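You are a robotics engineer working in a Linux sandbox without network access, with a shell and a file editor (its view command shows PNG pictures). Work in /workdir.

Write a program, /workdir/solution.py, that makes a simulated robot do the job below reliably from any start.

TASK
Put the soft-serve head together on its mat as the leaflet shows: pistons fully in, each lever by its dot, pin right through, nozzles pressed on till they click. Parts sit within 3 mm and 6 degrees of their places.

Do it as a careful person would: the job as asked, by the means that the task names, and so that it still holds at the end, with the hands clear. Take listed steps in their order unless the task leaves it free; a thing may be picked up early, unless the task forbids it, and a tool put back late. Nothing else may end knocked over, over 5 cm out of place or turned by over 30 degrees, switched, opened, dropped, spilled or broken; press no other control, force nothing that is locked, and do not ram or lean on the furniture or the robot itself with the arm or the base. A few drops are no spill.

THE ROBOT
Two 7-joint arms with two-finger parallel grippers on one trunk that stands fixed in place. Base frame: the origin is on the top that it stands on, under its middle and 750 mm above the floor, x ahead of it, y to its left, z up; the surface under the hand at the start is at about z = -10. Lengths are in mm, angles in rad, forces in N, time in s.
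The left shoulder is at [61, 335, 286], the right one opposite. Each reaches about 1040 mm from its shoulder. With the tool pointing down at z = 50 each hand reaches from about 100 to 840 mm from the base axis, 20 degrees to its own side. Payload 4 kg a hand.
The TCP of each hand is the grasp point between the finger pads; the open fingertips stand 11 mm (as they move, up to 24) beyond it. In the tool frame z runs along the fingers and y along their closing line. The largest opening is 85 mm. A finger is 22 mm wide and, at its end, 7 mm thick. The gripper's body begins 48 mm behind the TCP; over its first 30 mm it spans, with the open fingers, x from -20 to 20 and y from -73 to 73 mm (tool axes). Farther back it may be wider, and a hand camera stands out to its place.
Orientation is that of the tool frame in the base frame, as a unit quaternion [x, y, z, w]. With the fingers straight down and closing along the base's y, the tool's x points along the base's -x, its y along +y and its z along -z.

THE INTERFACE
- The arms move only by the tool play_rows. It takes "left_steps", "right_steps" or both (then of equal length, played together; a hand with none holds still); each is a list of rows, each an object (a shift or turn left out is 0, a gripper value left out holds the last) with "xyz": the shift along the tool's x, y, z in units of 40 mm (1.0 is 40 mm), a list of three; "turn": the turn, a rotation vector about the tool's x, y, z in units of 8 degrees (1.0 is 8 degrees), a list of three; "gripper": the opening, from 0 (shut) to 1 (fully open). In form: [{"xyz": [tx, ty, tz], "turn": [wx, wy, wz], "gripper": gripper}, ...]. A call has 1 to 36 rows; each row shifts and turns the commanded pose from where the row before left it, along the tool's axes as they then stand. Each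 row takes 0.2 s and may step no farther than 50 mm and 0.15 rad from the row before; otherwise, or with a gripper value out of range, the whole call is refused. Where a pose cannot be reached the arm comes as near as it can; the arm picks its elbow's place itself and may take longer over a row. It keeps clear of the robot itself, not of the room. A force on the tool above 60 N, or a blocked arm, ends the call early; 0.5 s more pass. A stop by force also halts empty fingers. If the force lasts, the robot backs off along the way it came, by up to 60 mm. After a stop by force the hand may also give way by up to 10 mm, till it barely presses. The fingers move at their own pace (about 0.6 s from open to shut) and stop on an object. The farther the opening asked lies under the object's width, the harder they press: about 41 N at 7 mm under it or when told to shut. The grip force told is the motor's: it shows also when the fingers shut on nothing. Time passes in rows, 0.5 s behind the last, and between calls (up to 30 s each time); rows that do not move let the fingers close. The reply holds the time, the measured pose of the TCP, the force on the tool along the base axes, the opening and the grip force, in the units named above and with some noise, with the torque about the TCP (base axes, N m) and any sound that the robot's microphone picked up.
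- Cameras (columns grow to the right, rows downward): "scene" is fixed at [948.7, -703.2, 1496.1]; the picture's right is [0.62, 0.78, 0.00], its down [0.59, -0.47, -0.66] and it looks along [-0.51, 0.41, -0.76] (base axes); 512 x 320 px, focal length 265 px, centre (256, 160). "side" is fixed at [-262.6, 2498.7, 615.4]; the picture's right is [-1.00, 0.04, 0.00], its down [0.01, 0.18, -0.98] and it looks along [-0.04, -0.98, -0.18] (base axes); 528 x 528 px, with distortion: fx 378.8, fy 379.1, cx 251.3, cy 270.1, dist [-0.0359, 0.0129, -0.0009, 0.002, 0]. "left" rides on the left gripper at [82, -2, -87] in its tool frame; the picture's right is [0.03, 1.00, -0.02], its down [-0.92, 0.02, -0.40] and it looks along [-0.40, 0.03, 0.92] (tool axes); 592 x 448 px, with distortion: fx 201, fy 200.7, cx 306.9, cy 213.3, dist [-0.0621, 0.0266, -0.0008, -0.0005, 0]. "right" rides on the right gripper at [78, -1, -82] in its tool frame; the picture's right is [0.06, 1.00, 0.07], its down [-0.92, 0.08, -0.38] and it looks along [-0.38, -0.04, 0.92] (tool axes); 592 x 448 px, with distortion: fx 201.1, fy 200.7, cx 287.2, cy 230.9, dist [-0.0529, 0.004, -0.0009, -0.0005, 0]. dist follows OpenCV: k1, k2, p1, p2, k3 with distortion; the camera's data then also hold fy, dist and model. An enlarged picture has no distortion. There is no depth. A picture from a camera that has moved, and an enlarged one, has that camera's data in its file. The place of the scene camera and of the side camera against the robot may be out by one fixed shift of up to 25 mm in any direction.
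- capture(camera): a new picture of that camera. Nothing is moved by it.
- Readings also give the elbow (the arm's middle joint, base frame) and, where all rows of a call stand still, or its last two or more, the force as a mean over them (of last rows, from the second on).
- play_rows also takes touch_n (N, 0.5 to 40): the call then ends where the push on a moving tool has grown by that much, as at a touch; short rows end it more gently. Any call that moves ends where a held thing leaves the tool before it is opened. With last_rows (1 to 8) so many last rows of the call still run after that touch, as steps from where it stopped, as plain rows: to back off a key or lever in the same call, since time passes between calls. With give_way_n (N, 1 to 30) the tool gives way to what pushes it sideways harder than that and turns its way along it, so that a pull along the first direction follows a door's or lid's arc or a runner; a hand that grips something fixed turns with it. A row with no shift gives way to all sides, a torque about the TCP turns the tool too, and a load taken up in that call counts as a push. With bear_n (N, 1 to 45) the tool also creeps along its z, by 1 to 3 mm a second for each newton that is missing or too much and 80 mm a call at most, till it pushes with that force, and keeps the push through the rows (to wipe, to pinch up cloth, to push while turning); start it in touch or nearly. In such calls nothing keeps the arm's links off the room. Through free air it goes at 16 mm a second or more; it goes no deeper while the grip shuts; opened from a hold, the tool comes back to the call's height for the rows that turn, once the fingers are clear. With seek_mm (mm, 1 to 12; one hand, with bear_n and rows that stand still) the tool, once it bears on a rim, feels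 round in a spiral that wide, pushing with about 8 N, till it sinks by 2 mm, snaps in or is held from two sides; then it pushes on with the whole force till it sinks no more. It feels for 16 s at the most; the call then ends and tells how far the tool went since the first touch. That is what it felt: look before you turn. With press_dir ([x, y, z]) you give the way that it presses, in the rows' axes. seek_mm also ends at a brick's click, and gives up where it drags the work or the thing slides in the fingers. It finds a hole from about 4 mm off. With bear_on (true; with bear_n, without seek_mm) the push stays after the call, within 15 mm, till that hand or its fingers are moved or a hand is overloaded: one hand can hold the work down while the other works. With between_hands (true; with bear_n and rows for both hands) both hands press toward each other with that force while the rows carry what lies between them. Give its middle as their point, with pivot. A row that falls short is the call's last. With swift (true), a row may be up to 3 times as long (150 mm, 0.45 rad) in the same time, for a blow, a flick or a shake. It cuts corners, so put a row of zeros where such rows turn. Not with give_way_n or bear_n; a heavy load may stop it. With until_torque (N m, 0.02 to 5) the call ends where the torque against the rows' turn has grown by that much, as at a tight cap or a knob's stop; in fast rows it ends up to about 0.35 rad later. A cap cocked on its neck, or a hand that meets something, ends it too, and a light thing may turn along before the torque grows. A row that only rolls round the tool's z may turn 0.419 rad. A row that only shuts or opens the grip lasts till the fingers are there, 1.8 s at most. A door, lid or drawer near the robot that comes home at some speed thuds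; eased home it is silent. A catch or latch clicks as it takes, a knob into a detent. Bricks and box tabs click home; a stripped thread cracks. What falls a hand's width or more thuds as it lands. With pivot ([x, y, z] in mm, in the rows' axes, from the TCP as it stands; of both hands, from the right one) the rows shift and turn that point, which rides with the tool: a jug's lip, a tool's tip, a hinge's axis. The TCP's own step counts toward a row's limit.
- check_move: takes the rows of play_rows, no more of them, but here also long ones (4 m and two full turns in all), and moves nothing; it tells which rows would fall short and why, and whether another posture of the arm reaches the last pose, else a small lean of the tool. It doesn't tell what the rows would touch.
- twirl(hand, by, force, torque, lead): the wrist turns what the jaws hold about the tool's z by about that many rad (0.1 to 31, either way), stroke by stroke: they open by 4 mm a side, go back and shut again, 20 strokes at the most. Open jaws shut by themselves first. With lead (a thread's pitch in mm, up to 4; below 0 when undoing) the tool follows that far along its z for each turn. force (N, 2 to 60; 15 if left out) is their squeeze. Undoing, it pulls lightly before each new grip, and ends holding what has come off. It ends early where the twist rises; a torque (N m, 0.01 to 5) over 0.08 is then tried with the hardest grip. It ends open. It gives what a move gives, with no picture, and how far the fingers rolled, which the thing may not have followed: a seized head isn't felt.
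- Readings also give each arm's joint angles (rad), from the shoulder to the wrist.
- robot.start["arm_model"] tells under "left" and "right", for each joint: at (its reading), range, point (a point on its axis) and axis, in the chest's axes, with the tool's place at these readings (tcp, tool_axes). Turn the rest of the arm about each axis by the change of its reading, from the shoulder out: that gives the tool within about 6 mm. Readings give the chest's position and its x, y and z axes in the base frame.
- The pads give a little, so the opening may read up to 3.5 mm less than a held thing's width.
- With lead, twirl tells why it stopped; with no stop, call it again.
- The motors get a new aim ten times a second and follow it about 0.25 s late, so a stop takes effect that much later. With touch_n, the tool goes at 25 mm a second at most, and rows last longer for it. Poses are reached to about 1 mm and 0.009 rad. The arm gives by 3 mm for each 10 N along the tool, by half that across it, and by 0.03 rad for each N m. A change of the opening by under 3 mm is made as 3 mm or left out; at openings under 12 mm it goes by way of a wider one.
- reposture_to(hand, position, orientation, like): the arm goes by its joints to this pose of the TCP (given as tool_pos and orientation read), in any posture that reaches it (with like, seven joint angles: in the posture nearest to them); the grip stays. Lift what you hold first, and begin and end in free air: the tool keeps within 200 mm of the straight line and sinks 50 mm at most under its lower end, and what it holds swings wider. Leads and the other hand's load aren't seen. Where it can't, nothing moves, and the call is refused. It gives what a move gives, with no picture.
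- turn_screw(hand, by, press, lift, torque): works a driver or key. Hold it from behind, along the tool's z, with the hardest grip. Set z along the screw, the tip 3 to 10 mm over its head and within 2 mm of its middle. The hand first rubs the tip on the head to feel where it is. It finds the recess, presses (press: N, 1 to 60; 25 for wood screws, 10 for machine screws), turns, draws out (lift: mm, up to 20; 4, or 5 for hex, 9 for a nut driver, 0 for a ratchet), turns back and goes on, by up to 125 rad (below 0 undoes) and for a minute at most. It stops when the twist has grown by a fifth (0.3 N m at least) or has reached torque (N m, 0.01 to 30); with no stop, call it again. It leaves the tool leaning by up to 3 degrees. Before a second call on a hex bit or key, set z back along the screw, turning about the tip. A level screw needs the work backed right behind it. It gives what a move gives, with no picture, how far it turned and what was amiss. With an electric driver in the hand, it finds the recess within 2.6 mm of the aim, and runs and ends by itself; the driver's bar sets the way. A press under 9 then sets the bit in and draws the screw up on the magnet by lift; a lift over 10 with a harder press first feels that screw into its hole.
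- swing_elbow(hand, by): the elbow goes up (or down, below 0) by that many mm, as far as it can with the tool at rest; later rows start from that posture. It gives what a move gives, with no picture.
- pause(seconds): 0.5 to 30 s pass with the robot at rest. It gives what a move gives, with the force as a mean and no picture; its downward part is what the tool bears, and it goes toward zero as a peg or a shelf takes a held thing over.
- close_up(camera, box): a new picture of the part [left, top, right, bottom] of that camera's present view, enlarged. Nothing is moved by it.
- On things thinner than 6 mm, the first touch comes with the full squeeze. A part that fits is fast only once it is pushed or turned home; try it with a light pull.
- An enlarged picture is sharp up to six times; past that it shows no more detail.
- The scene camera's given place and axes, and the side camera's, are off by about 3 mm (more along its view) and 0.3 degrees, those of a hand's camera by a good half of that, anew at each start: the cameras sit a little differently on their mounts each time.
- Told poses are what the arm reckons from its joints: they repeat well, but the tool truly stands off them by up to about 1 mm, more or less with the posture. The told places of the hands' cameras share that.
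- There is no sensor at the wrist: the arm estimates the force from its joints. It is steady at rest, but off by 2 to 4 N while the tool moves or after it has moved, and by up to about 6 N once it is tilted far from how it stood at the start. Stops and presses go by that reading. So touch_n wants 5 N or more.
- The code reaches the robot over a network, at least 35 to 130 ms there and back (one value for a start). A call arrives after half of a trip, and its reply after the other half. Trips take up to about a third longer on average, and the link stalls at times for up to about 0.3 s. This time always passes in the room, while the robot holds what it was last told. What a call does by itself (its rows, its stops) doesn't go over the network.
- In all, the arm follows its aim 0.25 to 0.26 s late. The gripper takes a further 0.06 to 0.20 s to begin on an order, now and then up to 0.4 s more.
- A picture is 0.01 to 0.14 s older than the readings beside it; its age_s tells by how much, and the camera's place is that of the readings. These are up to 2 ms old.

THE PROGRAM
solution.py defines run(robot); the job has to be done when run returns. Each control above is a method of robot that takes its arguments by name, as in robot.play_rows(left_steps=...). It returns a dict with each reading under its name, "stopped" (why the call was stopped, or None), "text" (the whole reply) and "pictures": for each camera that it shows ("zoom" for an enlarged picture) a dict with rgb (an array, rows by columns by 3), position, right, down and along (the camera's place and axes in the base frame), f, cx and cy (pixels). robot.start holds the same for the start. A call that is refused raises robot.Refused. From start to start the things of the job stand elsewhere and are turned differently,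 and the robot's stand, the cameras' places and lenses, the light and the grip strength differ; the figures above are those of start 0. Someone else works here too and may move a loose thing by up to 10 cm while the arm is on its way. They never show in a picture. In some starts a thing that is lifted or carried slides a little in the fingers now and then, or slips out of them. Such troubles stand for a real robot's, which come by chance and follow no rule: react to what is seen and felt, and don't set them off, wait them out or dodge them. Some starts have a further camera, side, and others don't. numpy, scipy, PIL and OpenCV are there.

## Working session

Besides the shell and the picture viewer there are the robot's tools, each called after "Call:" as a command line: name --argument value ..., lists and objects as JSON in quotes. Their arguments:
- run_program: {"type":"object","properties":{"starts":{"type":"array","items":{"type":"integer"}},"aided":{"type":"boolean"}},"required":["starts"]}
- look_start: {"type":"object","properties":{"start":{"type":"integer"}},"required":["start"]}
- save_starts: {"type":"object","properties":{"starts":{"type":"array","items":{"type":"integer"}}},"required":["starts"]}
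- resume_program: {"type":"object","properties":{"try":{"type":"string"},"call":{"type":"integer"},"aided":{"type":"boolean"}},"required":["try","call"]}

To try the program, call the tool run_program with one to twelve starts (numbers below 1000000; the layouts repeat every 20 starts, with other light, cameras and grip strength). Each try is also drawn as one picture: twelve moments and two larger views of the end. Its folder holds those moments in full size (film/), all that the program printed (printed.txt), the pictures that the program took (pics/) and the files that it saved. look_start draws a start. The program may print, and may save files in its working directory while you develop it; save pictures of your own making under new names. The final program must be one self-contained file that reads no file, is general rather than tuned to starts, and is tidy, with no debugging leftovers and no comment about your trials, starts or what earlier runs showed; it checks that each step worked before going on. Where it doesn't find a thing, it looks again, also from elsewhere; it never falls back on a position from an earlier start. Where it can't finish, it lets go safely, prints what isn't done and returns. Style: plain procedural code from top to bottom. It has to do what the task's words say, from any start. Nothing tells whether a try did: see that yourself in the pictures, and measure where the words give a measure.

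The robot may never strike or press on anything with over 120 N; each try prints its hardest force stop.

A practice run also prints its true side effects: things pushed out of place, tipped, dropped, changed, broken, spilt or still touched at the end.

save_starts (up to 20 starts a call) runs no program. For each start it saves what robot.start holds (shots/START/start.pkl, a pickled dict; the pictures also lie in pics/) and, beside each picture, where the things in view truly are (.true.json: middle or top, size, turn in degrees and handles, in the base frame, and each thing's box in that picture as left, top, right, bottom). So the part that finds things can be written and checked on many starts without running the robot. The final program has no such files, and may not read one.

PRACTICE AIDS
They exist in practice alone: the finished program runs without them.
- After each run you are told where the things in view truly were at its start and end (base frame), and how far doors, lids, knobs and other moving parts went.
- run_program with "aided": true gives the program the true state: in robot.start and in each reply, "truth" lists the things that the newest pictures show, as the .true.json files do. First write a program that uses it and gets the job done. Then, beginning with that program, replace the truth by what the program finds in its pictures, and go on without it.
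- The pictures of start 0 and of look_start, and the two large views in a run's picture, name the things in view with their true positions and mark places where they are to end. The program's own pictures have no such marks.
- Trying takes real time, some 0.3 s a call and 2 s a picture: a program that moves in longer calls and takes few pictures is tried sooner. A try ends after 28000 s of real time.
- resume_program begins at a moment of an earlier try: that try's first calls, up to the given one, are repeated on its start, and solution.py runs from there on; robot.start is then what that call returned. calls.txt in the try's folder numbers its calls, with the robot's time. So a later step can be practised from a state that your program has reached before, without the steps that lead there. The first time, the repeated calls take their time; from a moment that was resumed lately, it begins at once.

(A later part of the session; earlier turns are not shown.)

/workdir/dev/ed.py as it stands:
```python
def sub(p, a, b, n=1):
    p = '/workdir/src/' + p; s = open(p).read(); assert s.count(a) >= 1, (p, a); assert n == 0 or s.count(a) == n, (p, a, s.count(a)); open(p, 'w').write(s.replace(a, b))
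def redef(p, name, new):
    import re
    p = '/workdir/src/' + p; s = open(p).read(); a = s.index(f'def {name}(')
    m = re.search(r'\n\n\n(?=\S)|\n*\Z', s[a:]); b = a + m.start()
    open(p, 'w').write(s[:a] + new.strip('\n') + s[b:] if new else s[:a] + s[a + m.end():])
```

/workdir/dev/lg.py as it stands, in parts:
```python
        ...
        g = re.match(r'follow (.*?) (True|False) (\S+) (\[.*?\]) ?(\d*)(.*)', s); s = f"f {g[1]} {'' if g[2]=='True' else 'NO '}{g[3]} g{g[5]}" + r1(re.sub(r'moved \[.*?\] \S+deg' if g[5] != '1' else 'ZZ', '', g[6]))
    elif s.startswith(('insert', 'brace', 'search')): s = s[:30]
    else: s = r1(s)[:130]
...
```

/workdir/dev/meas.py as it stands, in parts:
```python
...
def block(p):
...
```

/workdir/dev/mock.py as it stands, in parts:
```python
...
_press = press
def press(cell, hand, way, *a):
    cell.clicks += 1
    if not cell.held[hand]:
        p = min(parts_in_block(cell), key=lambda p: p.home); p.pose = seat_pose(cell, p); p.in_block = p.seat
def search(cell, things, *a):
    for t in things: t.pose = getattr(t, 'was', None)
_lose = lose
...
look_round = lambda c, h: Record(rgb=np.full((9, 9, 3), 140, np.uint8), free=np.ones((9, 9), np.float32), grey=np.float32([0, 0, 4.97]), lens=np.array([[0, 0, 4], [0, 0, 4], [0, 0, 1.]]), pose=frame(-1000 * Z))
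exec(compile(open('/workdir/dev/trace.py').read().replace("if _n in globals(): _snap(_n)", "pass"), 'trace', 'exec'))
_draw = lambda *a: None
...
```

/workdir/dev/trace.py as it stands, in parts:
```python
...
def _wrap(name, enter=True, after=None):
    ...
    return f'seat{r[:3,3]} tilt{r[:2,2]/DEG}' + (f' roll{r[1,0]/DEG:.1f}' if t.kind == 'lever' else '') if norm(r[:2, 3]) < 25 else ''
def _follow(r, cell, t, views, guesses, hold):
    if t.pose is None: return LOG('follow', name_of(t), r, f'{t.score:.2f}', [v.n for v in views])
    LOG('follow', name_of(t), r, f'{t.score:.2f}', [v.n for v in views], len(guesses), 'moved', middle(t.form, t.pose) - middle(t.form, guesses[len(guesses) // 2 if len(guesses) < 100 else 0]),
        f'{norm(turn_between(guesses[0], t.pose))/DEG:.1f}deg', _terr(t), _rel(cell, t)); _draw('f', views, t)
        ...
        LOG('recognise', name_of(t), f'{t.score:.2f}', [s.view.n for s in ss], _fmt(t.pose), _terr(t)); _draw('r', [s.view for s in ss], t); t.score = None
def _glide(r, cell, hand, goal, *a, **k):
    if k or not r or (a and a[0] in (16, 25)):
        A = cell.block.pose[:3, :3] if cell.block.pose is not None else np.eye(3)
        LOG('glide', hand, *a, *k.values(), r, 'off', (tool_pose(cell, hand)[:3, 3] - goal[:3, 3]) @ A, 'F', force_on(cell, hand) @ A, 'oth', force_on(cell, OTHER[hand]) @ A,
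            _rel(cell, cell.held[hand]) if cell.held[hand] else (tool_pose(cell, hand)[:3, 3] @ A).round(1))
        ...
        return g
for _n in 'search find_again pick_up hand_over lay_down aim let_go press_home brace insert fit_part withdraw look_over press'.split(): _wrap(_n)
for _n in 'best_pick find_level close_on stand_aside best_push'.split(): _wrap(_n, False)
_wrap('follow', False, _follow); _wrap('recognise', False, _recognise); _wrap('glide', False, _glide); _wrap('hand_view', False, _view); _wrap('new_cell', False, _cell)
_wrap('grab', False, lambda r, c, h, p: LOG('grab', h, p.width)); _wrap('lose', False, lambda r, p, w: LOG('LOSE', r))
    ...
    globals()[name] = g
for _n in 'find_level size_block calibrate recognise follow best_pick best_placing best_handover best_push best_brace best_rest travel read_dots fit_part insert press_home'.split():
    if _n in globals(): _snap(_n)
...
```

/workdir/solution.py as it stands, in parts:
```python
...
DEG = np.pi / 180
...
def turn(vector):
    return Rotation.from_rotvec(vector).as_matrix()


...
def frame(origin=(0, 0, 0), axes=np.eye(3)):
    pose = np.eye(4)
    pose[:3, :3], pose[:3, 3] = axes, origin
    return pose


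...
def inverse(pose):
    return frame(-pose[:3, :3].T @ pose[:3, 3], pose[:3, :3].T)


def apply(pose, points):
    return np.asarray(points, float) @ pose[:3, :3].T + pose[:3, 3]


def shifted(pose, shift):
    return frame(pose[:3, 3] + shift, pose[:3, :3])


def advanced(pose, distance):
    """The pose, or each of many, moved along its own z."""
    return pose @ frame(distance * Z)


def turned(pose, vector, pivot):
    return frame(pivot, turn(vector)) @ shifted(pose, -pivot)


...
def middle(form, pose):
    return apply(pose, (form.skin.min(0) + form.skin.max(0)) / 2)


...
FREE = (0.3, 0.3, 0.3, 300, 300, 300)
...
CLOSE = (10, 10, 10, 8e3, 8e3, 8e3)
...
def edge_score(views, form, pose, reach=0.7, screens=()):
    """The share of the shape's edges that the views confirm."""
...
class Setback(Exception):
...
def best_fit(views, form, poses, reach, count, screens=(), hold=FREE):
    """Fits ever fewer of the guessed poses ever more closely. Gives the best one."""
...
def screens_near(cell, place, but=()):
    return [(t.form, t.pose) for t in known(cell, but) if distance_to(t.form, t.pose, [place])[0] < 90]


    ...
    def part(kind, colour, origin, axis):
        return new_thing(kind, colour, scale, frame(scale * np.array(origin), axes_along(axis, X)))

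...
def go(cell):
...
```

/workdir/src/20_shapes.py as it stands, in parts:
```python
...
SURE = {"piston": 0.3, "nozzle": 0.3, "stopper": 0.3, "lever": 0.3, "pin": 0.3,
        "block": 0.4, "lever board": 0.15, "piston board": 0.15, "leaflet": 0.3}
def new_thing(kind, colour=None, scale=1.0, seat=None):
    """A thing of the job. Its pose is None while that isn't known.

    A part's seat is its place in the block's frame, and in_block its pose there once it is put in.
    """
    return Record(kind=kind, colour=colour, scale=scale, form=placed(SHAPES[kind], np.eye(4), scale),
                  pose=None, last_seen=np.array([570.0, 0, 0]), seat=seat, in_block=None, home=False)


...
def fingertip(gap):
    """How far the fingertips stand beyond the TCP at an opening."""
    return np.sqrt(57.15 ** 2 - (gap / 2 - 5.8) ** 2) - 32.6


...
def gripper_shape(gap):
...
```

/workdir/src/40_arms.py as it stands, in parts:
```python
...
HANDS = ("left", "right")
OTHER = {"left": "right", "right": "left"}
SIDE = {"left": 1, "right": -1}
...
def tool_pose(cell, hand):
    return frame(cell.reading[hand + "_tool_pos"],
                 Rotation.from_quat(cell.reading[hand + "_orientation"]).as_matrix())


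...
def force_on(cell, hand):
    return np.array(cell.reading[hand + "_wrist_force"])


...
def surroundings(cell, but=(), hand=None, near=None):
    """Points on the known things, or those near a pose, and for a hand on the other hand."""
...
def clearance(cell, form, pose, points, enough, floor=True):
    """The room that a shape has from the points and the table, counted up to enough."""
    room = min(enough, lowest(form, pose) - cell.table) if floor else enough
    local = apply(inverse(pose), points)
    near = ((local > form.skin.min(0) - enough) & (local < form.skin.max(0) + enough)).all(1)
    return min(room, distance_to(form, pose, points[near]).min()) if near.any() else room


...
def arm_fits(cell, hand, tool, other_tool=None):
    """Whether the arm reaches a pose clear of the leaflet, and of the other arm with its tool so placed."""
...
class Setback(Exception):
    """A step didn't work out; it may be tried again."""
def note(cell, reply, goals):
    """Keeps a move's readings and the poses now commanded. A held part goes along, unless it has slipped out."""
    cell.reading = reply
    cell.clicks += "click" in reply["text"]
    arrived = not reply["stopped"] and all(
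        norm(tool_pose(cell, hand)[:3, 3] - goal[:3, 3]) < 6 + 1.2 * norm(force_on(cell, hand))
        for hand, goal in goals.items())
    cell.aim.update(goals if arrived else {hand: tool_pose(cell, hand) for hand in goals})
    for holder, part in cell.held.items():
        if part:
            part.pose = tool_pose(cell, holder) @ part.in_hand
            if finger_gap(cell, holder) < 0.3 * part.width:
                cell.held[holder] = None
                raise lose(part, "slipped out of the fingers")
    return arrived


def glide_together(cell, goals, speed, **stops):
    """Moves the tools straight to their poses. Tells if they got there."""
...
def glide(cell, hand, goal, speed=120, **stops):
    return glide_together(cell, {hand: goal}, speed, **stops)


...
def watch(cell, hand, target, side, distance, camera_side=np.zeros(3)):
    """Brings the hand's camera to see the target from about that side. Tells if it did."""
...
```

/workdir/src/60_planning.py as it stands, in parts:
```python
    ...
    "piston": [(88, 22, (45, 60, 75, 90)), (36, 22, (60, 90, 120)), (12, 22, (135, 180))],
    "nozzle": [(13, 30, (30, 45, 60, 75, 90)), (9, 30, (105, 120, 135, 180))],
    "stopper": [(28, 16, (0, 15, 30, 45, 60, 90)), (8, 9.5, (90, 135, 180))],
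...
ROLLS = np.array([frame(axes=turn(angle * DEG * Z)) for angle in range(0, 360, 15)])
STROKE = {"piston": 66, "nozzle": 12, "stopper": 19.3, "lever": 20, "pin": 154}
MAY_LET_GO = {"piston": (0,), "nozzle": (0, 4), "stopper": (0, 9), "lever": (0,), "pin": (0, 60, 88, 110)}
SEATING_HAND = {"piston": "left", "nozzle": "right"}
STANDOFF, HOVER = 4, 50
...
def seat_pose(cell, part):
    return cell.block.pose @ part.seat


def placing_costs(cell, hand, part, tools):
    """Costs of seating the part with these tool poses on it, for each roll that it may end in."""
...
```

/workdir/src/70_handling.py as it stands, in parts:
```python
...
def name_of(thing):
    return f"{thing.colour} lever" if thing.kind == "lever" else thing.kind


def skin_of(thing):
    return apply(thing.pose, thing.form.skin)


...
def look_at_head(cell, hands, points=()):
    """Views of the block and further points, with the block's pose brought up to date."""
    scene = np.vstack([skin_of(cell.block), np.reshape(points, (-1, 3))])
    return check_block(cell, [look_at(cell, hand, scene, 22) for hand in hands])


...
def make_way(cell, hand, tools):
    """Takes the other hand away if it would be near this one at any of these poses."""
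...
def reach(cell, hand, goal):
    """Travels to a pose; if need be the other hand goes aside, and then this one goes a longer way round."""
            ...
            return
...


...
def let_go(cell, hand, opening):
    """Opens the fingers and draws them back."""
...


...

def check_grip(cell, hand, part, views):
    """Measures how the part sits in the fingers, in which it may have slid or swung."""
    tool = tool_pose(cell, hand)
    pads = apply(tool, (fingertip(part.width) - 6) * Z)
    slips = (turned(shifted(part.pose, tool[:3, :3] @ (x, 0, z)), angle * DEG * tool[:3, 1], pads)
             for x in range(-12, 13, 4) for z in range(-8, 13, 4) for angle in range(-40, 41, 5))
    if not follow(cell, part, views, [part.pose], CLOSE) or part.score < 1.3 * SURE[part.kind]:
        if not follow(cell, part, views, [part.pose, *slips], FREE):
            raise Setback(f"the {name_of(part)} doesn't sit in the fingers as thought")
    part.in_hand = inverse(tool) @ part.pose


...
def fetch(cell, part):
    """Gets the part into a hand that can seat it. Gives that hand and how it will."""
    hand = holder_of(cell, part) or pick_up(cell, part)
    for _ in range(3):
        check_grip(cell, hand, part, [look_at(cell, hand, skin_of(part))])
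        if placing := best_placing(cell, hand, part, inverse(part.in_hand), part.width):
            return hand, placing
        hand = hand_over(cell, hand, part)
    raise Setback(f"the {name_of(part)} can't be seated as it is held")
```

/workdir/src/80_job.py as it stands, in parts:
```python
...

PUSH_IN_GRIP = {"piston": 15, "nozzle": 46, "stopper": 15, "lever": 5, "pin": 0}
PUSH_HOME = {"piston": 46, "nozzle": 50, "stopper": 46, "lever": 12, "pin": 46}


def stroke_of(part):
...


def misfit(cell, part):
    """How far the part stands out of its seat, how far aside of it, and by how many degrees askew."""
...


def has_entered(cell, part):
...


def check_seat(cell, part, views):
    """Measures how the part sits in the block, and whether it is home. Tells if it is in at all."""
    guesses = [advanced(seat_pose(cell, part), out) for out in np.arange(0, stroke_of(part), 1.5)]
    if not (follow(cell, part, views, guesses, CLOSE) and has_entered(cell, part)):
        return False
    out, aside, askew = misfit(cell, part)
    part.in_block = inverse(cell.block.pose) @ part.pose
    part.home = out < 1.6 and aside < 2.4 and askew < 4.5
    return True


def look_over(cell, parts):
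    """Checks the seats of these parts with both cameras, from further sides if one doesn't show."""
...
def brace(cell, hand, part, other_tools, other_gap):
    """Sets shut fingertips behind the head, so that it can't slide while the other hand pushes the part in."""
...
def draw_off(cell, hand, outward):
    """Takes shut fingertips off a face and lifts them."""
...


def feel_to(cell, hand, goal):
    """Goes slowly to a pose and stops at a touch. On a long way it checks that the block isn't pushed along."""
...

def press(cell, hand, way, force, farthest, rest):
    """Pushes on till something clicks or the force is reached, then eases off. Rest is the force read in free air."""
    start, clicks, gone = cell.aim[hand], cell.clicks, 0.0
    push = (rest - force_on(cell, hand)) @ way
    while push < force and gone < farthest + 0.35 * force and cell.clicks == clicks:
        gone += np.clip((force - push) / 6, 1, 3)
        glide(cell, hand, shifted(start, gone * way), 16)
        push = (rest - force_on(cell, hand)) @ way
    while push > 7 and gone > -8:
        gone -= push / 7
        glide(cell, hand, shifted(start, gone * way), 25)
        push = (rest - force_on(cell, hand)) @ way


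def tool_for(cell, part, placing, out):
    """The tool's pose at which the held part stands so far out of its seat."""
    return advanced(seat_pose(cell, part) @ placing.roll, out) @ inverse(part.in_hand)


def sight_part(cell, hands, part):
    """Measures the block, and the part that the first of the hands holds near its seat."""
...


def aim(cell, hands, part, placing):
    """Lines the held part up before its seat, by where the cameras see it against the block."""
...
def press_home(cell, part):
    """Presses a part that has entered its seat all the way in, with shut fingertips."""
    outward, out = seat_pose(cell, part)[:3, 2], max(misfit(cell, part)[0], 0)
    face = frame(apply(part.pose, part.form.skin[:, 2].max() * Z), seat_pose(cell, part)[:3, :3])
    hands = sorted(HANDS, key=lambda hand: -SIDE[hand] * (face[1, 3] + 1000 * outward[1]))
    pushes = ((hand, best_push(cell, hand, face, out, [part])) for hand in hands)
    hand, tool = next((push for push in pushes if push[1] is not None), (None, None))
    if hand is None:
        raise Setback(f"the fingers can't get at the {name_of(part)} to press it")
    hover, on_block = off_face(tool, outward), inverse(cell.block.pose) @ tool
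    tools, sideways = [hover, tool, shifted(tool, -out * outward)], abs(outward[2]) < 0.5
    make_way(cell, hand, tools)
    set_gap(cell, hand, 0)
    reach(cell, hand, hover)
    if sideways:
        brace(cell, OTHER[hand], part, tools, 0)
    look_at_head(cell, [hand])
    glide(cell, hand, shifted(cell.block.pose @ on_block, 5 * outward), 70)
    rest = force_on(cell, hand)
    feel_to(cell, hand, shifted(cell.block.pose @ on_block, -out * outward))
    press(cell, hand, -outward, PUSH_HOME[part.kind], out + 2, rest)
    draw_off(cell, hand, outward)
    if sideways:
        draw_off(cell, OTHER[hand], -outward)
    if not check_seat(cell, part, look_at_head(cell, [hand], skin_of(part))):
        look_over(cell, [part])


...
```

```bash
cd /workdir && python - <<'E'
exec(open('/workdir/dev/ed.py').read())
sub('40_arms.py','''cell.clicks += "click" in reply["text"]''','''cell.clicks += "click" in reply["text"] or "snap" in reply["text"]''')
sub('20_shapes.py','in_block=None, home=False)','in_block=None,\n                  home=False, clicked=False)')
sub('60_planning.py','"nozzle": [(13, 30,','"nozzle": [(15, 30,')
sub('60_planning.py','"nozzle": (0, 4), "stopper": (0, 9)','"nozzle": (0,), "stopper": (0, 9)')
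redef('60_planning.py','best_placing','''
def best_placing(cell, hand, part, tool, width, room=1.5):
    """The roll with which to seat a part so held, the way it can be twisted from there,
    and how far short of home to let it go."""
    costs = placing_costs(cell, hand, part, tool)
    points = surroundings(cell, [part], near=seat_pose(cell, part))

    def fits(i, short):
        seat = seat_pose(cell, part) @ ROLLS[i]
        rooms = (clearance(cell, gripper_shape(round(width + spare)), advanced(seat, out) @ tool, points, 2)
                 for out in np.linspace(short, STROKE[part.kind], 3) * part.scale for spare in (0, 12))
        return np.isfinite(costs[i]) and all(r > room for r in rooms) and arm_fits(cell, hand, seat @ tool)

    for short, i in itertools.product(MAY_LET_GO[part.kind], np.argsort(costs)):
        if fits(i, short):
            twists = [way for way in (1, -1) if part.kind != "lever" and fits((i + way) % len(costs), short)]
            twist = min(twists, key=lambda way: costs[(i + way) % len(costs)], default=0)
            return Record(roll=ROLLS[i], twist=twist, short=short * part.scale)
    return None
''')
sub('70_handling.py','inverse(part.in_hand), part.width):\n            return hand','inverse(part.in_hand), part.width, room=0):\n            return hand')
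sub('70_handling.py','''def check_grip(cell, hand, part, views):
    """Measures how the part sits in the fingers, in which it may have slid or swung."""
    tool = tool_pose(cell, hand)
    pads = apply(tool, (fingertip(part.width) - 6) * Z)
    slips = (turned(shifted(part.pose, tool[:3, :3] @ (x, 0, z)), angle * DEG * tool[:3, 1], pads)
             for x in range(-12, 13, 4) for z in range(-8, 13, 4) for angle in range(-40, 41, 5))
    if not follow(cell, part, views, [part.pose], CLOSE) or part.score < 1.3 * SURE[part.kind]:
        if not follow(cell, part, views, [part.pose, *slips], FREE):
            raise Setback(f"the {name_of(part)} doesn't sit in the fingers as thought")
    part.in_hand = inverse(tool) @ part.pose
''','''def check_grip(cell, hand, part, views):
    """Measures how the part sits in the fingers, in which it may have slid or swung."""
    tool = tool_pose(cell, hand)
    pads = apply(tool, (fingertip(part.width) - 6) * Z)
    slips = (turned(shifted(part.pose, tool[:3, :3] @ (x, 0, z)), angle * DEG * tool[:3, 1], pads)
             for x in range(-12, 13, 4) for z in range(-8, 13, 4) for angle in range(-40, 41, 5))
    if not follow(cell, part, views, [part.pose], CLOSE, 1.3 * SURE[part.kind]):
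        if not follow(cell, part, views, [part.pose, *slips], FREE):
            raise Setback(f"the {name_of(part)} doesn't sit in the fingers as thought")
    part.in_hand = inverse(tool) @ part.pose
''')
redef('70_handling.py','follow','''
def follow(cell, thing, views, guesses, hold, sure=None):
    """Updates a thing's pose from views of it. Tells whether it shows near one of the guesses."""
    screens = screens_near(cell, middle(thing.form, guesses[0]), [thing])
    pose = best_fit(views, thing.form, guesses, 3.5, 6, screens, hold)
    thing.score = edge_score(views, thing.form, pose, 0.7, screens)
    shows = thing.score > (sure or SURE[thing.kind])
    if shows:
        thing.pose = pose
    return shows
''')
sub('80_job.py','''PUSH_IN_GRIP = {"piston": 15, "nozzle": 46, "stopper": 15, "lever": 5, "pin": 0}
PUSH_HOME = {"piston": 46, "nozzle": 50, "stopper": 46, "lever": 12, "pin": 46}
''','''PUSH_IN_GRIP = {"piston": 45, "nozzle": 53, "stopper": 45, "lever": 4, "pin": 0}
PUSH_HOME = {"piston": 45, "nozzle": 53, "stopper": 45, "lever": 12, "pin": 45}
''')
redef('80_job.py','feel_to','''
def stiffness(way):
    """About how many N the arm takes to give by a mm against this direction."""
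    return 1.3 + 2 * way[2] ** 2


def press(cell, ways, force, farthest, rests):
    """The first hand pushes its way till something clicks or the force is reached, and a second
    one pushes back alike. Then they ease off. Rests are the forces that they read in free air."""
    starts, clicks, pusher = dict(cell.aim), cell.clicks, next(iter(ways))

    def push(hand):
        return (rests[hand] - force_on(cell, hand)) @ ways[hand]

    def gone(hand):
        return (tool_pose(cell, hand) - starts[hand])[:3, 3] @ ways[hand]

    for _ in range(40):
        if push(pusher) > force or gone(pusher) > farthest or cell.clicks > clicks:
            break
        wanted = {hand: min(force + 1.5, push(hand) + 7) if hand == pusher else push(pusher) for hand in ways}
        steps = {hand: np.clip(wanted[hand] - push(hand), -7, 7) / stiffness(way) * way for hand, way in ways.items()}
        if not glide_together(cell, {hand: shifted(cell.aim[hand], step) for hand, step in steps.items()}, 16):
            break
    glide_together(cell, {hand: shifted(starts[hand], gone(hand) * way) for hand, way in ways.items()}, 50)
    return cell.clicks > clicks
''')
s=open('src/80_job.py').read()
a=s.index('def press(cell, hand, way'); b=s.index('def tool_for')
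open('src/80_job.py','w').write(s[:a]+s[b:])
redef('80_job.py','insert','''
def enter(cell, hands, part, placing):
    """Brings the tip of the held part into its seat; where it meets the rim, tries a little to the sides."""
    hand, out = hands[0], max(stroke_of(part) - 22, placing.short)
    for aside in (0, 0.7, -0.7, 1.4, -1.4):
        aim(cell, hands, part, placing)
        shift = aside * seat_pose(cell, part)[:3, 0]
        if aside:
            glide(cell, hand, shifted(cell.aim[hand], shift))
        glide(cell, hand, shifted(tool_for(cell, part, placing, out), shift), 16, touch_n=9)
        if not has_entered(cell, part):
            glide(cell, hand, tool_for(cell, part, placing, stroke_of(part) + STANDOFF), 30)
        elif out > placing.short:
            sight_part(cell, hands, part)
        if has_entered(cell, part):
            return
    raise Setback(f"the {name_of(part)} doesn't go in")


def feed(cell, hand, part, placing):
    """Slides the entered part on, in stages, and twists it where it binds."""
    twists = [frame(axes=turn(placing.twist * 9 * DEG * Z))] * 2 * abs(placing.twist)
    for _ in range(10):
        before = misfit(cell, part)[0]
        if before < placing.short + 1.5:
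            return
        out = max(before - 45, placing.short)
        glide(cell, hand, tool_for(cell, part, placing, out), 16, touch_n=9)
        look_at_head(cell, [hand])
        if misfit(cell, part)[0] > out + 3:
            if not twists:
                return
            placing.roll = placing.roll @ twists.pop()
            glide(cell, hand, tool_for(cell, part, placing, misfit(cell, part)[0]), 10)


def insert(cell, hand, part, placing):
    """Puts the held part into its seat, as far as the grip allows, and lets it go."""
    other, hands, outward = OTHER[hand], [hand], seat_pose(cell, part)[:3, 2]
    hover = shifted(tool_for(cell, part, placing, stroke_of(part) + 10), 25 * Z)
    end = tool_for(cell, part, placing, placing.short)
    tools, ways = [hover, end, advanced(end, -HOVER)], {hand: -outward}
    make_way(cell, hand, tools)
    reach(cell, hand, hover)
    sight_part(cell, hands, part)
    if part.kind in SEATING_HAND:
        brace(cell, other, part, tools, part.width + 12)
        ways[other] = outward
    elif watch(cell, other, apply(seat_pose(cell, part), stroke_of(part) * Z),
               SIDE[other] * cell.block.pose[:3, 1] + 0.5 * (Z + outward), 230):
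        hands.append(other)
    rests = {hand: force_on(cell, hand) for hand in HANDS}
    enter(cell, hands, part, placing)
    if part.kind != "nozzle":
        feed(cell, hand, part, placing)
    if not placing.short:
        part.clicked = press(cell, ways, PUSH_IN_GRIP[part.kind], misfit(cell, part)[0] + 5, rests)
    part.in_block = inverse(cell.block.pose) @ part.pose
    let_go(cell, hand, part.width + 12)
    if other in ways:
        draw_off(cell, other, -outward)
    if not check_seat(cell, part, look_at_head(cell, hands, skin_of(part))):
        look_over(cell, [part])
''')
sub('80_job.py','''    rest = force_on(cell, hand)
    feel_to(cell, hand, shifted(cell.block.pose @ on_block, -out * outward))
    press(cell, hand, -outward, PUSH_HOME[part.kind], out + 2, rest)
''','''    rests, end = {hand: force_on(cell, hand) for hand in HANDS}, shifted(cell.block.pose @ on_block, -out * outward)
    glide(cell, hand, end, 16, touch_n=9)
    ways = {hand: -outward, OTHER[hand]: outward} if sideways else {hand: -outward}
    part.clicked = press(cell, ways, PUSH_HOME[part.kind], (cell.aim[hand] - end)[:3, 3] @ outward + 6, rests)
''')
sub('80_job.py','''    guesses = [advanced(seat_pose(cell, part), out) for out in np.arange(0, stroke_of(part), 1.5)]
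    if not (follow(cell, part, views, guesses, CLOSE) and has_entered(cell, part)):
        return False
    out, aside, askew = misfit(cell, part)
    part.in_block = inverse(cell.block.pose) @ part.pose
    part.home = out < 1.6 and aside < 2.4 and askew < 4.5
''','''    guesses = [advanced(seat_pose(cell, part), out) for out in np.arange(0, stroke_of(part), 1.5)]
    if part.kind == "nozzle" and part.clicked:
        part.pose = guesses[0]
    elif not (follow(cell, part, views, guesses, CLOSE) and has_entered(cell, part)):
        return False
    out, aside, askew = misfit(cell, part)
    part.in_block = inverse(cell.block.pose) @ part.pose
    part.home = out < 1.6 and aside < 2.4 and askew < 4.5 and (part.clicked or part.kind != "nozzle")
''')
s=open('dev/trace.py').read()
s=s.replace("def _follow(r, cell, t, views, guesses, hold):","def _follow(r, cell, t, views, guesses, hold, sure=None):")
s=s.replace("def _glide(r, cell, hand, goal, *a, **k):\n    if k or not r or (a and a[0] in (16, 25)):","def _glide(r, cell, goals, *a, **k):\n    hand, goal = next(iter(goals.items()))\n    if k or not r or (a and a[0] in (16, 25, 50, 10)):").replace("_wrap('glide', False","_wrap('glide_together', False")
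s=s.replace("withdraw look_over press'","withdraw look_over press enter feed'")
open('dev/trace.py','w').write(s)
s=open('dev/mock.py').read()
s=s.replace("def press(cell, hand, way, *a):\n    cell.clicks += 1\n","def press(cell, ways, *a):\n    cell.clicks += 1; hand = next(iter(ways))\n").replace("p.in_block = p.seat\n","p.in_block = p.seat\n    return True\n").replace("guesses, hold):","guesses, hold, sure=0):")
open('dev/mock.py','w').write(s)
E
sed -i "s/s.startswith(('insert', 'brace', 'search'))/s.startswith(('insert', 'brace', 'search', 'enter', 'feed', 'press  '))/; s/s = s\[:30\]/s = re.split(r'[{<]', s)[0][:30]/" dev/lg.py
cat src/*.py dev/trace.py > solution.py; timeout 550 bash dev/par.sh mock 1 24 25 28 33 38
```

```text
1 12 564s #290 cpu37 {'p:sto': 1, 'h:lev': 2, 'l:lev': 1, 'p:pin': 1} {'the right hand finds no free way': 2}
25 12 521s #291 cpu26 {'p:sto': 2, 'h:lev': 3, 'p:pin': 1} {}
33 3 169s #86 cpu13 {} {"the nozzle lies where the fingers can't get at it": 4}
24 8 303s #167 cpu24 {'p:sto': 1} {"the brown lever lies where the fingers can't get at it": 4}
28 12 491s #282 cpu11 {'p:sto': 2, 'h:lev': 2, 'p:pin': 1} {}
38 12 545s #289 cpu14 {'l:pis': 1, 'h:lev': 2, 'p:pin': 1} {"the piston can't be seated or passed on as it is held": 2}
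```

Call:
run_program --starts '[25,36,28,39]' --aided true

```text
start 25: the program ran to its end; ended at 970 s after 682 calls; force stops 0; side effects: none; picture: runs/020_start25/film.png
truly, at the start (base frame, mm): piston middle [609.0, 226.0, 24.0], turned 165.0 degrees; piston middle [535.0, 246.0, 24.0], turned -15.0 degrees; piston middle [464.0, 265.0, 24.0], turned 165.0 degrees; pivot pin middle [563.0, 350.0, 24.0], turned -105.0 degrees; brown lever middle [549.0, -287.0, 26.0], turned 129.0 degrees; yellow lever middle [734.0, -393.0, 10.0], turned 73.0 degrees; pink lever middle [597.0, -301.0, 15.0], turned -149.0 degrees; air bleed stopper middle [540.0, -416.0, 25.0], turned 160.0 degrees; air bleed stopper middle [767.0, -255.0, 15.0], turned -73.0 degrees; star nozzle middle [682.0, -205.0, 26.0], turned -79.0 degrees; star nozzle middle [609.0, -222.0, 26.0], turned -62.0 degrees; star nozzle middle [536.0, -239.0, 26.0], turned -43.0 degrees; soft-serve head leaflet middle [303.0, -109.0, 130.0], turned 110.0 degrees; dispenser block middle [566.0, -40.0, 37.0], turned 9.0 degrees; rubber bar mat middle [562.0, -18.0, 0.0], turned 99.0 degrees; lever drying board middle [627.0, -286.0, 17.0], turned 103.0 degrees
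truly, at the end (base frame, mm): piston middle [613.0, 1.0, 27.0], turned 12.0 degrees; piston middle [512.0, -21.0, 27.0], turned 12.0 degrees; piston middle [563.0, -10.0, 27.0], turned 12.0 degrees; pivot pin middle [566.0, 2.0, 62.0], turned -78.0 degrees; brown lever middle [509.0, -7.0, 80.0], turned 12.0 degrees; yellow lever middle [560.0, 3.0, 80.0], turned 12.0 degrees; pink lever middle [610.0, 15.0, 80.0], turned 12.0 degrees; air bleed stopper middle [545.0, -46.0, 49.0], turned -144.0 degrees; air bleed stopper middle [595.0, -35.0, 49.0], turned -83.0 degrees; star nozzle middle [576.0, -74.0, 28.0], turned 11.0 degrees; star nozzle middle [526.0, -84.0, 27.0], turned -167.0 degrees; star nozzle middle [627.0, -63.0, 28.0], turned 12.0 degrees; piston drying board middle [546.0, 280.0, 12.0], turned 75.0 degrees; lever drying board middle [627.0, -286.0, 17.0], turned 103.0 degrees
the nozzle is no longer where it lay
The head is put together.

start 36: the program ran to its end; ended at 882 s after 574 calls; force stops 0; side effects: none; picture: runs/020_start36/film.png
truly, at the start (base frame, mm): piston middle [703.0, 470.0, 17.0], turned -153.0 degrees; piston middle [637.0, 436.0, 17.0], turned -153.0 degrees; piston middle [572.0, 403.0, 17.0], turned -153.0 degrees; pivot pin middle [587.0, 529.0, 17.0], turned -63.0 degrees; brown lever middle [492.0, -128.0, 8.0], turned 62.0 degrees; yellow lever middle [714.0, -179.0, 8.0], turned -89.0 degrees; pink lever middle [615.0, -99.0, 49.0], turned -10.0 degrees; air bleed stopper middle [665.0, -74.0, 18.0], turned -95.0 degrees; air bleed stopper middle [570.0, -208.0, 8.0], turned 24.0 degrees; star nozzle middle [704.0, -41.0, 19.0], turned 71.0 degrees; star nozzle middle [632.0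, -28.0, 19.0], turned 75.0 degrees; star nozzle middle [558.0, -15.0, 19.0], turned -12.0 degrees; piston drying board middle [621.0, 466.0, 5.0], turned 117.0 degrees; dispenser block middle [592.0, 154.0, 30.0], turned -6.0 degrees; rubber bar mat middle [594.0, 173.0, -7.0], turned 84.0 degrees; soft-serve head leaflet middle [300.0, 88.0, 123.0], turned 92.0 degrees
truly, at the end (base frame, mm): piston middle [655.0, 169.0, 19.0], turned 1.0 degrees; piston middle [604.0, 169.0, 19.0], turned 1.0 degrees; piston middle [552.0, 168.0, 19.0], turned 1.0 degrees; pivot pin middle [718.0, 181.0, 52.0], turned -96.0 degrees; brown lever middle [552.0, 181.0, 72.0], turned 0.0 degrees; yellow lever middle [604.0, 182.0, 72.0], turned 0.0 degrees; pink lever middle [655.0, 183.0, 72.0], turned 0.0 degrees; air bleed stopper middle [579.0, 138.0, 41.0], turned -15.0 degrees; air bleed stopper middle [630.0, 138.0, 41.0], turned -120.0 degrees; star nozzle middle [553.0, 104.0, 20.0], turned 0.0 degrees; star nozzle middle [604.0, 105.0, 20.0], turned -2.0 degrees; star nozzle middle [656.0, 106.0, 20.0], turned 1.0 degrees; piston drying board middle [621.0, 466.0, 5.0], turned 117.0 degrees; rubber bar mat middle [595.0, 173.0, -7.0], turned 84.0 degrees; dispenser block middle [604.0, 146.0, 29.0], turned 1.0 degrees
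truly, parts that move: brown cake box right lid wing turns from 90 (shut) to 0 (open) degrees: 0 at the start, 0 to 0 on the way, 0 at the end; brown cake box back wall turns from 90 (shut) to 0 (open) degrees: -0 at the start, -0 to -0 on the way, -0 at the end; brown cake box lid flap turns from 90 (shut) to 0 (open) degrees: 0 at the start, 0 to 0 on the way, 0 at the end
the block is no longer where it stood
the block is no longer where it stood
the block is no longer where it stood
the block is no longer where it stood
Not done: pin

start 28: the program ran to its end; ended at 574 s after 384 calls; force stops 0; side effects: none; picture: runs/020_start28/film.png
truly, at the start (base frame, mm): piston middle [495.0, 268.0, 23.0], turned 14.0 degrees; piston middle [425.0, 250.0, 23.0], turned -166.0 degrees; piston middle [354.0, 232.0, 23.0], turned -166.0 degrees; pivot pin middle [398.0, 352.0, 23.0], turned -76.0 degrees; brown lever middle [461.0, -367.0, 14.0], turned 99.0 degrees; yellow lever middle [701.0, -312.0, 11.0], turned -127.0 degrees; pink lever middle [612.0, -368.0, 57.0], turned -155.0 degrees; air bleed stopper middle [530.0, -357.0, 24.0], turned 167.0 degrees; air bleed stopper middle [692.0, -376.0, 14.0], turned 148.0 degrees; star nozzle middle [602.0, -208.0, 25.0], turned 21.0 degrees; star nozzle middle [533.0, -235.0, 25.0], turned 21.0 degrees; star nozzle middle [465.0, -262.0, 25.0], turned 21.0 degrees; dispenser block middle [482.0, -49.0, 36.0], turned 10.0 degrees; rubber bar mat middle [478.0, -28.0, 0.0], turned 100.0 degrees; soft-serve head leaflet middle [197.0, -31.0, 130.0], turned 105.0 degrees; lever drying board middle [559.0, -293.0, 16.0], turned 111.0 degrees
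truly, at the end (base frame, mm): piston middle [535.0, -23.0, 26.0], turned 7.0 degrees; piston middle [485.0, -29.0, 26.0], turned 6.0 degrees; piston middle [435.0, -34.0, 26.0], turned 7.0 degrees; pivot pin middle [398.0, 352.0, 23.0], turned -76.0 degrees; brown lever middle [461.0, -367.0, 14.0], turned 99.0 degrees; yellow lever middle [701.0, -312.0, 11.0], turned -127.0 degrees; pink lever middle [612.0, -368.0, 57.0], turned -155.0 degrees; air bleed stopper middle [561.0, -345.0, 15.0], turned 101.0 degrees; air bleed stopper middle [692.0, -376.0, 14.0], turned 148.0 degrees; star nozzle middle [543.0, -86.0, 27.0], turned 7.0 degrees; star nozzle middle [493.0, -91.0, 27.0], turned 7.0 degrees; star nozzle middle [442.0, -97.0, 27.0], turned 7.0 degrees; lever drying board middle [559.0, -293.0, 16.0], turned 111.0 degrees; piston drying board middle [416.0, 283.0, 11.0], turned 105.0 degrees
the stopper slipped out of the fingers
the stopper lies where the fingers can't get at it
the stopper lies where the fingers can't get at it
the stopper lies where the fingers can't get at it
Not done: stopper, stopper, brown lever, yellow lever, pink lever, pin

start 39: the program ran to its end; ended at 1095 s after 646 calls; force stops 0; side effects: none; picture: runs/020_start39/film.png
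truly, at the start (base frame, mm): piston middle [707.0, 124.0, 18.0], turned 171.0 degrees; piston middle [632.0, 137.0, 18.0], turned 171.0 degrees; piston middle [557.0, 149.0, 18.0], turned 171.0 degrees; pivot pin middle [648.0, 245.0, 19.0], turned -99.0 degrees; brown lever middle [564.0, -377.0, 9.0], turned -7.0 degrees; yellow lever middle [777.0, -506.0, 6.0], turned 99.0 degrees; pink lever middle [645.0, -400.0, 9.0], turned -7.0 degrees; air bleed stopper middle [786.0, -399.0, 19.0], turned -14.0 degrees; air bleed stopper middle [617.0, -414.0, 19.0], turned 140.0 degrees; star nozzle middle [768.0, -327.0, 20.0], turned -113.0 degrees; star nozzle middle [692.0, -319.0, 20.0], turned 82.0 degrees; star nozzle middle [617.0, -310.0, 20.0], turned -71.0 degrees; soft-serve head leaflet middle [373.0, -111.0, 124.0], turned 89.0 degrees; lever drying board middle [688.0, -385.0, 12.0], turned 83.0 degrees; dispenser block middle [643.0, -112.0, 32.0], turned 3.0 degrees; rubber bar mat middle [642.0, -93.0, -6.0], turned 93.0 degrees
truly, at the end (base frame, mm): piston middle [701.0, -95.0, 21.0], turned 3.0 degrees; piston middle [648.0, -98.0, 21.0], turned 3.0 degrees; piston middle [595.0, -101.0, 21.0], turned 3.0 degrees; pivot pin middle [744.0, -81.0, 57.0], turned -88.0 degrees; brown lever middle [594.0, -86.0, 76.0], turned 3.0 degrees; yellow lever middle [647.0, -84.0, 76.0], turned 3.0 degrees; pink lever middle [700.0, -80.0, 76.0], turned 3.0 degrees; air bleed stopper middle [677.0, -129.0, 44.0], turned -84.0 degrees; air bleed stopper middle [623.0, -133.0, 44.0], turned -40.0 degrees; star nozzle middle [704.0, -161.0, 22.0], turned 2.0 degrees; star nozzle middle [599.0, -167.0, 22.0], turned 4.0 degrees; star nozzle middle [652.0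, -164.0, 22.0], turned 4.0 degrees; lever drying board middle [688.0, -385.0, 12.0], turned 83.0 degrees; tea cup middle [136.0, 636.0, 206.0], turned 123.0 degrees; piston drying board middle [640.0, 171.0, 6.0], turned 82.0 degrees; blue napkin middle [133.0, -499.0, 8.0], its own corners [[229.0, -575.0, -8.0], [240.0, -482.0, -8.0], [30.0, -490.0, -8.0], [152.0, -570.0, 16.0]], 25% lying open
the piston slipped out of the fingers
the piston slipped out of the fingers
the stopper is no longer where it lay
the pink lever can't be seated or passed on as it is held
the pink lever can't be seated or passed on as it is held
the block is no longer where it stood
the block is no longer where it stood
the block is no longer where it stood
the block is no longer where it stood
Not done: pin
```

```bash
cd /workdir; python dev/lg.py 020_start25 60 9999 'follow block True|pick_up|close_on|let_go|brace|enter|feed|stand_aside|insert|best_pick|grab|press  |follow \w+ (lever )?True 0.[4-9]\S+ \[.*\] [19] ' | cut -c1-330
```

```text
    40.6/-0/z-1 !62.1/18/y1 !62.2/45/y1 61.8/0/x1 !61.3/44/y-2 62.6/0/x1 17.4/-0/y2 -0.0/1/x2 -0.8/5/y8 -0.8/10/y16 -0.9/15/y26 -0.8/20/y34 -0.9/25/y39 -0.9/30/y41 -1.0/35/y41
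157 #96 TEXT play_rows stopped in row 2 (left hand): the arm was blocked; the commanded pose is now the measured one
    !-1.1/1/x1 -0.2/-2/z-4
160 #97 press -> False
164 #102 f piston 0.66 g45 err[0 0.8 0.7] seat[0.4 -0.7 2] tilt[-0.9 1.6]
164 #102 press_home piston 
    -47.0/-0/y2 -47.5/5/y8 -47.7/10/y16 -48.1/15/y24 -48.4/20/y31 -48.8/25/y40 -48.9/30/y43 -48.9/33/y45 -49.0/35/y46 -47.5/1/y5
186 #121 press -> False
190 #126 f piston 0.59 g45 err[-1.1 0.2 1.2] seat[0 -0.2 0] tilt[0.1 0.2]
190 #126 fit_part piston 
    145.9/-0/y-1 44.5/0/y1 0.3/0/y2 -0.1/5/y9 -0.3/11/y17 -0.2/16/y26 -0.2/21/y34 -0.1/26/y42 -0.2/31/y48 -0.4/1/y3
240 #158 press -> False
244 #163 f piston 0.59 g45 err[-0.8 0.4 1.6] seat[-0.1 -0.1 -0.1] tilt[-0.1 -0.1]
244 #163 fit_part piston 
    619.8/-0/x-1 !60.7/1/x3 !62.4/-1/x3 62.2/0/y2 !61.2/-0/x2 63.1/0/z-1 19.4/-0/x2 1.6/-0/x4 1.0/-1/x4 0.2/6/y10 0.2/11/y17 0.1/16/y25 0.1/21/y31 0.0/26/y35 0.0/31/y38 -0.1/36/y38
303 #206 TEXT play_rows stopped in row 2 (left hand): the arm was blocked; the commanded pose is now the measured one
    !-0.2/0/x2 -0.7/2/y2
305 #207 press -> False
309 #212 f piston 0.64 g45 err[-0.3 0.6 0.9] seat[0 -0.4 0.1] tilt[-0.2 0.8]
309 #212 fit_part nozzle 
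318 #216 f nozzle NO 0.10 g9 err[-6.2 38.8 4.2] 
318 #216 LOSE the nozzle is no longer where it lay
318 #216 withdraw 
318 #216 fit_part nozzle 
318 #216 look_over [nozzle] 
325 #221 f nozzle NO 0.08 g
330 #225 f nozzle NO 0.08 g
337 #229 f nozzle NO 0.06 g
337 #229 find_again nozzle 
337 #229 search  [nozzle] [ 608.75 -221
343 #237 recognise nozzle 0.5 [232, 237] <[612.9 -247.6 22.2] z[0.2 -1 0] x[0.4 0.1 0.9]> err[-0.3 1 0.2]
343 #237 search  [nozzle] [ 720 -160   
343 #237 search  [nozzle] [ 420 -160   
343 #237 search  [nozzle] [ 720 -480   
343 #237 search  [nozzle] [ 420 -480   
343 #237 search  [nozzle] [720 160   0]
343 #237 search  [nozzle] [420 160   0]
343 #237 search  [nozzle] [720 480   0]
343 #237 search  [nozzle] [420 480   0]
    -350.8/0/y1 5.7/-6/y-8 3.9/-9/y-13 3.8/-14/y-19 2.4/-18/y-22
385 #265 TEXT play_rows heard: snap
    -0.8/-20/y-25 -1.0/-1/z-4
387 #266 press -> True
392 #271 fit_part nozzle 
    646.8/-0/x1 6.4/-6/y-7 4.9/-10/y-13 4.3/-15/y-19 4.0/-20/y-25 2.3/-23/y-29
422 #298 TEXT play_rows heard: snap
    0.3/-27/y-33 0.2/-1/z-4
425 #299 press -> True
429 #304 fit_part nozzle 
    496.6/-1/x1 6.6/-6/y-6 4.5/-10/y-9 4.3/-15/y-16 2.8/-18/y-20 2.4/-23/y-25 2.3/-29/y-30
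456 #332 TEXT play_rows heard: snap
    -0.7/-31/y-33 -0.5/-0/z-3
459 #333 press -> True
463 #338 fit_part stopper 
    50.1/0/z-1 11.2/2/z4 11.2/2/z4 11.1/2/z4 11.1/2/z4 10.9/2/z4 10.9/2/z4 10.9/2/z4 10.9/2/z4 10.9/2/z4 10.9/2/z4 11.0/2/z4
501 #385 f stopper 0.57 g13 err[0.2 0.6 0.1] seat[-0.1 0.1 11.3] tilt[0.5 1.5]
501 #385 press_home stopper 
    95.1/4/z6 93.2/4/z6 90.8/4/z6 90.4/5/z9 90.4/8/z12 90.3/10/z16 90.3/12/z21 90.2/14/z24 90.2/16/z27 90.1/18/z31 90.1/20/z34 90.1/22/z37 90.0/24/z40 90.0/26/z42 90.0/27/z45 90.4/0/z1
527 #406 press -> False
529 #409 f stopper 0.50 g13 err[0.7 0.6 0.1] seat[0.6 0.5 -0.6] tilt[-0.1 0.6]
529 #409 fit_part stopper 
    39.2/-1/z2 10.4/1/z5
560 #432 f stopper 0.56 g13 err[0.3 0.4 0] seat[0.1 -0.2 10.4] tilt[0.8 1.4]
560 #432 press_home stopper 
    94.4/3/z5 92.4/3/z4 90.4/3/z6 90.4/5/z8 90.4/7/z12 90.4/9/z15 90.3/11/z18 90.3/13/z21 90.3/16/z25 90.2/18/z28 90.2/20/z31 90.2/22/z34 90.2/24/z37 90.1/26/z40 90.1/28/z43 90.1/29/z45 90.1/30/z45 90.1/30/z46 582.9/-0/x1
581 #455 press -> False
583 #458 f stopper 0.45 g13 err[0.1 0.8 0.2] seat[0.4 0.5 -0.6] tilt[-0.1 0.6]
583 #458 look_over list8 
589 #462 f piston 0.59 g45 err[-1.9 1.3 0.7] seat[0.4 0.1 0.3] tilt[-0.5 0]
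589 #462 f piston 0.67 g45 err[-1.6 0.8 0.4] seat[-0.1 0.3 0.1] tilt[-0.1 0.1]
589 #462 f piston 0.68 g45 err[-1.2 0.6 0.2] seat[-0.3 0.3 0.1] tilt[-0.1 0.3]
589 #462 f stopper 0.64 g13 err[-2 0.6 0.2] seat[0.3 0.4 -0.8] tilt[0.3 0.1]
589 #462 f stopper 0.62 g13 err[-1.5 0.5 0.1] seat[0.4 0.5 -0.8] tilt[0.1 0]
589 #462 fit_part brown lever 
    468.7/-0/x-1
603 #471 hand_over right brown lever 
    67.9/-0/y1
630 #483 hand_over -> left
    0.1/0/x1 -0.3/1/z3 -0.3/2/z5 -0.3/-0/z2
657 #499 press -> False
659 #503 f brown lever 0.44 g14 err[-0.9 0.7 1.1] seat[0.3 0 -0.2] tilt[0 0.1] roll-1.3
659 #503 fit_part yellow lever 
    28.8/0/z1
676 #512 hand_over right yellow lever 
    563.6/-1/x2
694 #523 hand_over -> left
    0.8/-0/x2 0.8/2/z3 0.8/3/z3 0.7/3/z5 0.9/-0/x1
717 #541 press -> False
720 #545 f yellow lever 0.54 g14 err[-0.2 0.7 1.9] seat[0 -0.4 0.4] tilt[0.1 -0.8] roll-1.4
720 #545 fit_part pink lever 
    35.4/-0/z2
751 #556 hand_over right pink lever 
757 #558 REFUSED reposture_to it found no way there; nothing moved (array([0, 0.7, 0, 1.3, 0.1, 1.1, 2.1]), array([-0.2, 0.8, 0 , 2, -1.7, 
    142.4/0/z2
787 #569 hand_over -> left
    0.2/0/z4 0.2/1/z5 0.2/0/z4
809 #585 press -> False
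812 #589 f pink lever 0.50 g14 err[0.1 0.5 0.3] seat[-0.6 -0.5 -0.2] tilt[0.2 0.7] roll-0.1
812 #589 look_over list11 
819 #595 f piston 0.72 g45 err[-0.6 1.7 1.1] seat[0.5 0.1 0.6] tilt[-0.4 -0.4]
819 #595 f piston 0.62 g45 err[-0.3 1.2 0.8] seat[0.2 0.2 0.4] tilt[-0.3 -0.2]
819 #595 f piston 0.65 g45 err[0 0.9 0.8] seat[-0.1 0.1 0.3] tilt[-0.3 0]
819 #595 f stopper 0.60 g13 err[-0.3 0.7 0.7] seat[0.8 0.4 -0.4] tilt[0 0]
819 #595 f stopper 0.58 g13 err[-0.2 0.6 0.4] seat[0.4 0.4 -0.6] tilt[0.2 0.2]
819 #595 f brown lever 0.43 g14 err[-0.4 1.1 1.2] seat[0.1 0.2 0.2] tilt[0 -0.2] roll-2.5
819 #595 f yellow lever 0.50 g14 err[-0.2 1 0.9] seat[-0.2 -0.7 0] tilt[0.1 0] roll-1.2
819 #595 f pink lever 0.54 g14 err[-0.5 0.9 1] seat[-0.5 0.6 0.1] tilt[0 -0.2] roll1.6
819 #595 fit_part pin 
    632.3/0/x2
852 #608 f pin NO 0.37 g1 moved [0 0 0] 0deg err[4.7 0.1 -0.4] seat[-0.2 24.5 165.6] tilt[-0.2 0.2]
852 #608 f pin 0.56 g715 err[-4.7 1.4 3.4] 
856 #611 f pin NO 0.32 g1 moved [0 0 0] 0deg err[-4.6 1.6 3.8] 
856 #611 f pin 0.46 g715 err[-2.4 0.2 0.9] 
    131.9/-0/x1 89.4/1/x2 60.1/-0/x2
873 #626 f pin 0.58 g103 err[-2.1 1 1] seat[0.9 0.2 59.8] tilt[-0.9 -0.5]
873 #626 press_home pin 
    660.9/-0/x3 660.1/4/x10 659.1/8/x15 657.7/13/x21 656.8/17/x26 656.1/22/x28 656.4/27/x28
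906 #645 TEXT play_rows stopped in row 2 (left hand): the arm was blocked; the commanded pose is now the measured one
    !656.4/33/x2 659.0/3/x6
908 #646 press -> False
912 #651 f pin 0.54 g103 err[0.2 0.6 1.5] seat[0.1 0 -0.1] tilt[-0.1 0]
912 #651 look_over list12 
927 #656 f piston 0.35 g45 err[-5.6 24.9 0.5] seat[0.7 -1 24.5] tilt[-1.1 1.7]
927 #656 f piston 0.70 g45 err[0.5 1.4 1.2] seat[0.1 -0.2 0.4] tilt[-0.1 -0.1]
927 #656 f piston 0.67 g45 err[0.1 1.2 0.8] seat[-0.3 0.1 0.4] tilt[-0.1 0]
927 #656 f stopper 0.63 g13 err[0.7 0.8 0.8] seat[0.9 0.4 -0.3] tilt[-0.1 0.1]
927 #656 f stopper 0.62 g13 err[0.2 0.6 0.3] seat[0.3 0.3 -0.8] tilt[0.2 0.3]
927 #656 f brown lever 0.56 g14 err[0.1 1.4 1.3] seat[0.1 0.3 0.4] tilt[0.3 0.4] roll-1.2
927 #656 f yellow lever 0.53 g14 err[-0.5 1.3 0.9] seat[-0.2 -0.4 0] tilt[-0.2 -0.1] roll-0.2
927 #656 f pink lever 0.52 g14 err[0 0.7 0.9] seat[-0.4 0.2 -0.1] tilt[-0.1 -0.1] roll1.3
927 #656 f pin 0.59 g103 err[0.1 0.9 0.5] seat[0.6 -0.4 -0.1] tilt[-0.4 -0.1]
927 #656 fit_part piston 
927 #656 press_home piston 
    -65.8/-0/y2 -66.3/5/y9 -66.7/10/y17 -67.1/15/y25 -67.4/20/y32 -67.6/25/y42 -67.7/29/y44 -67.9/32/y47 -66.1/2/y5
954 #675 press -> False
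958 #680 f piston 0.74 g45 err[-0.6 1.6 1.4] seat[0.1 0.2 1.2] tilt[-0.1 -0.6]
```

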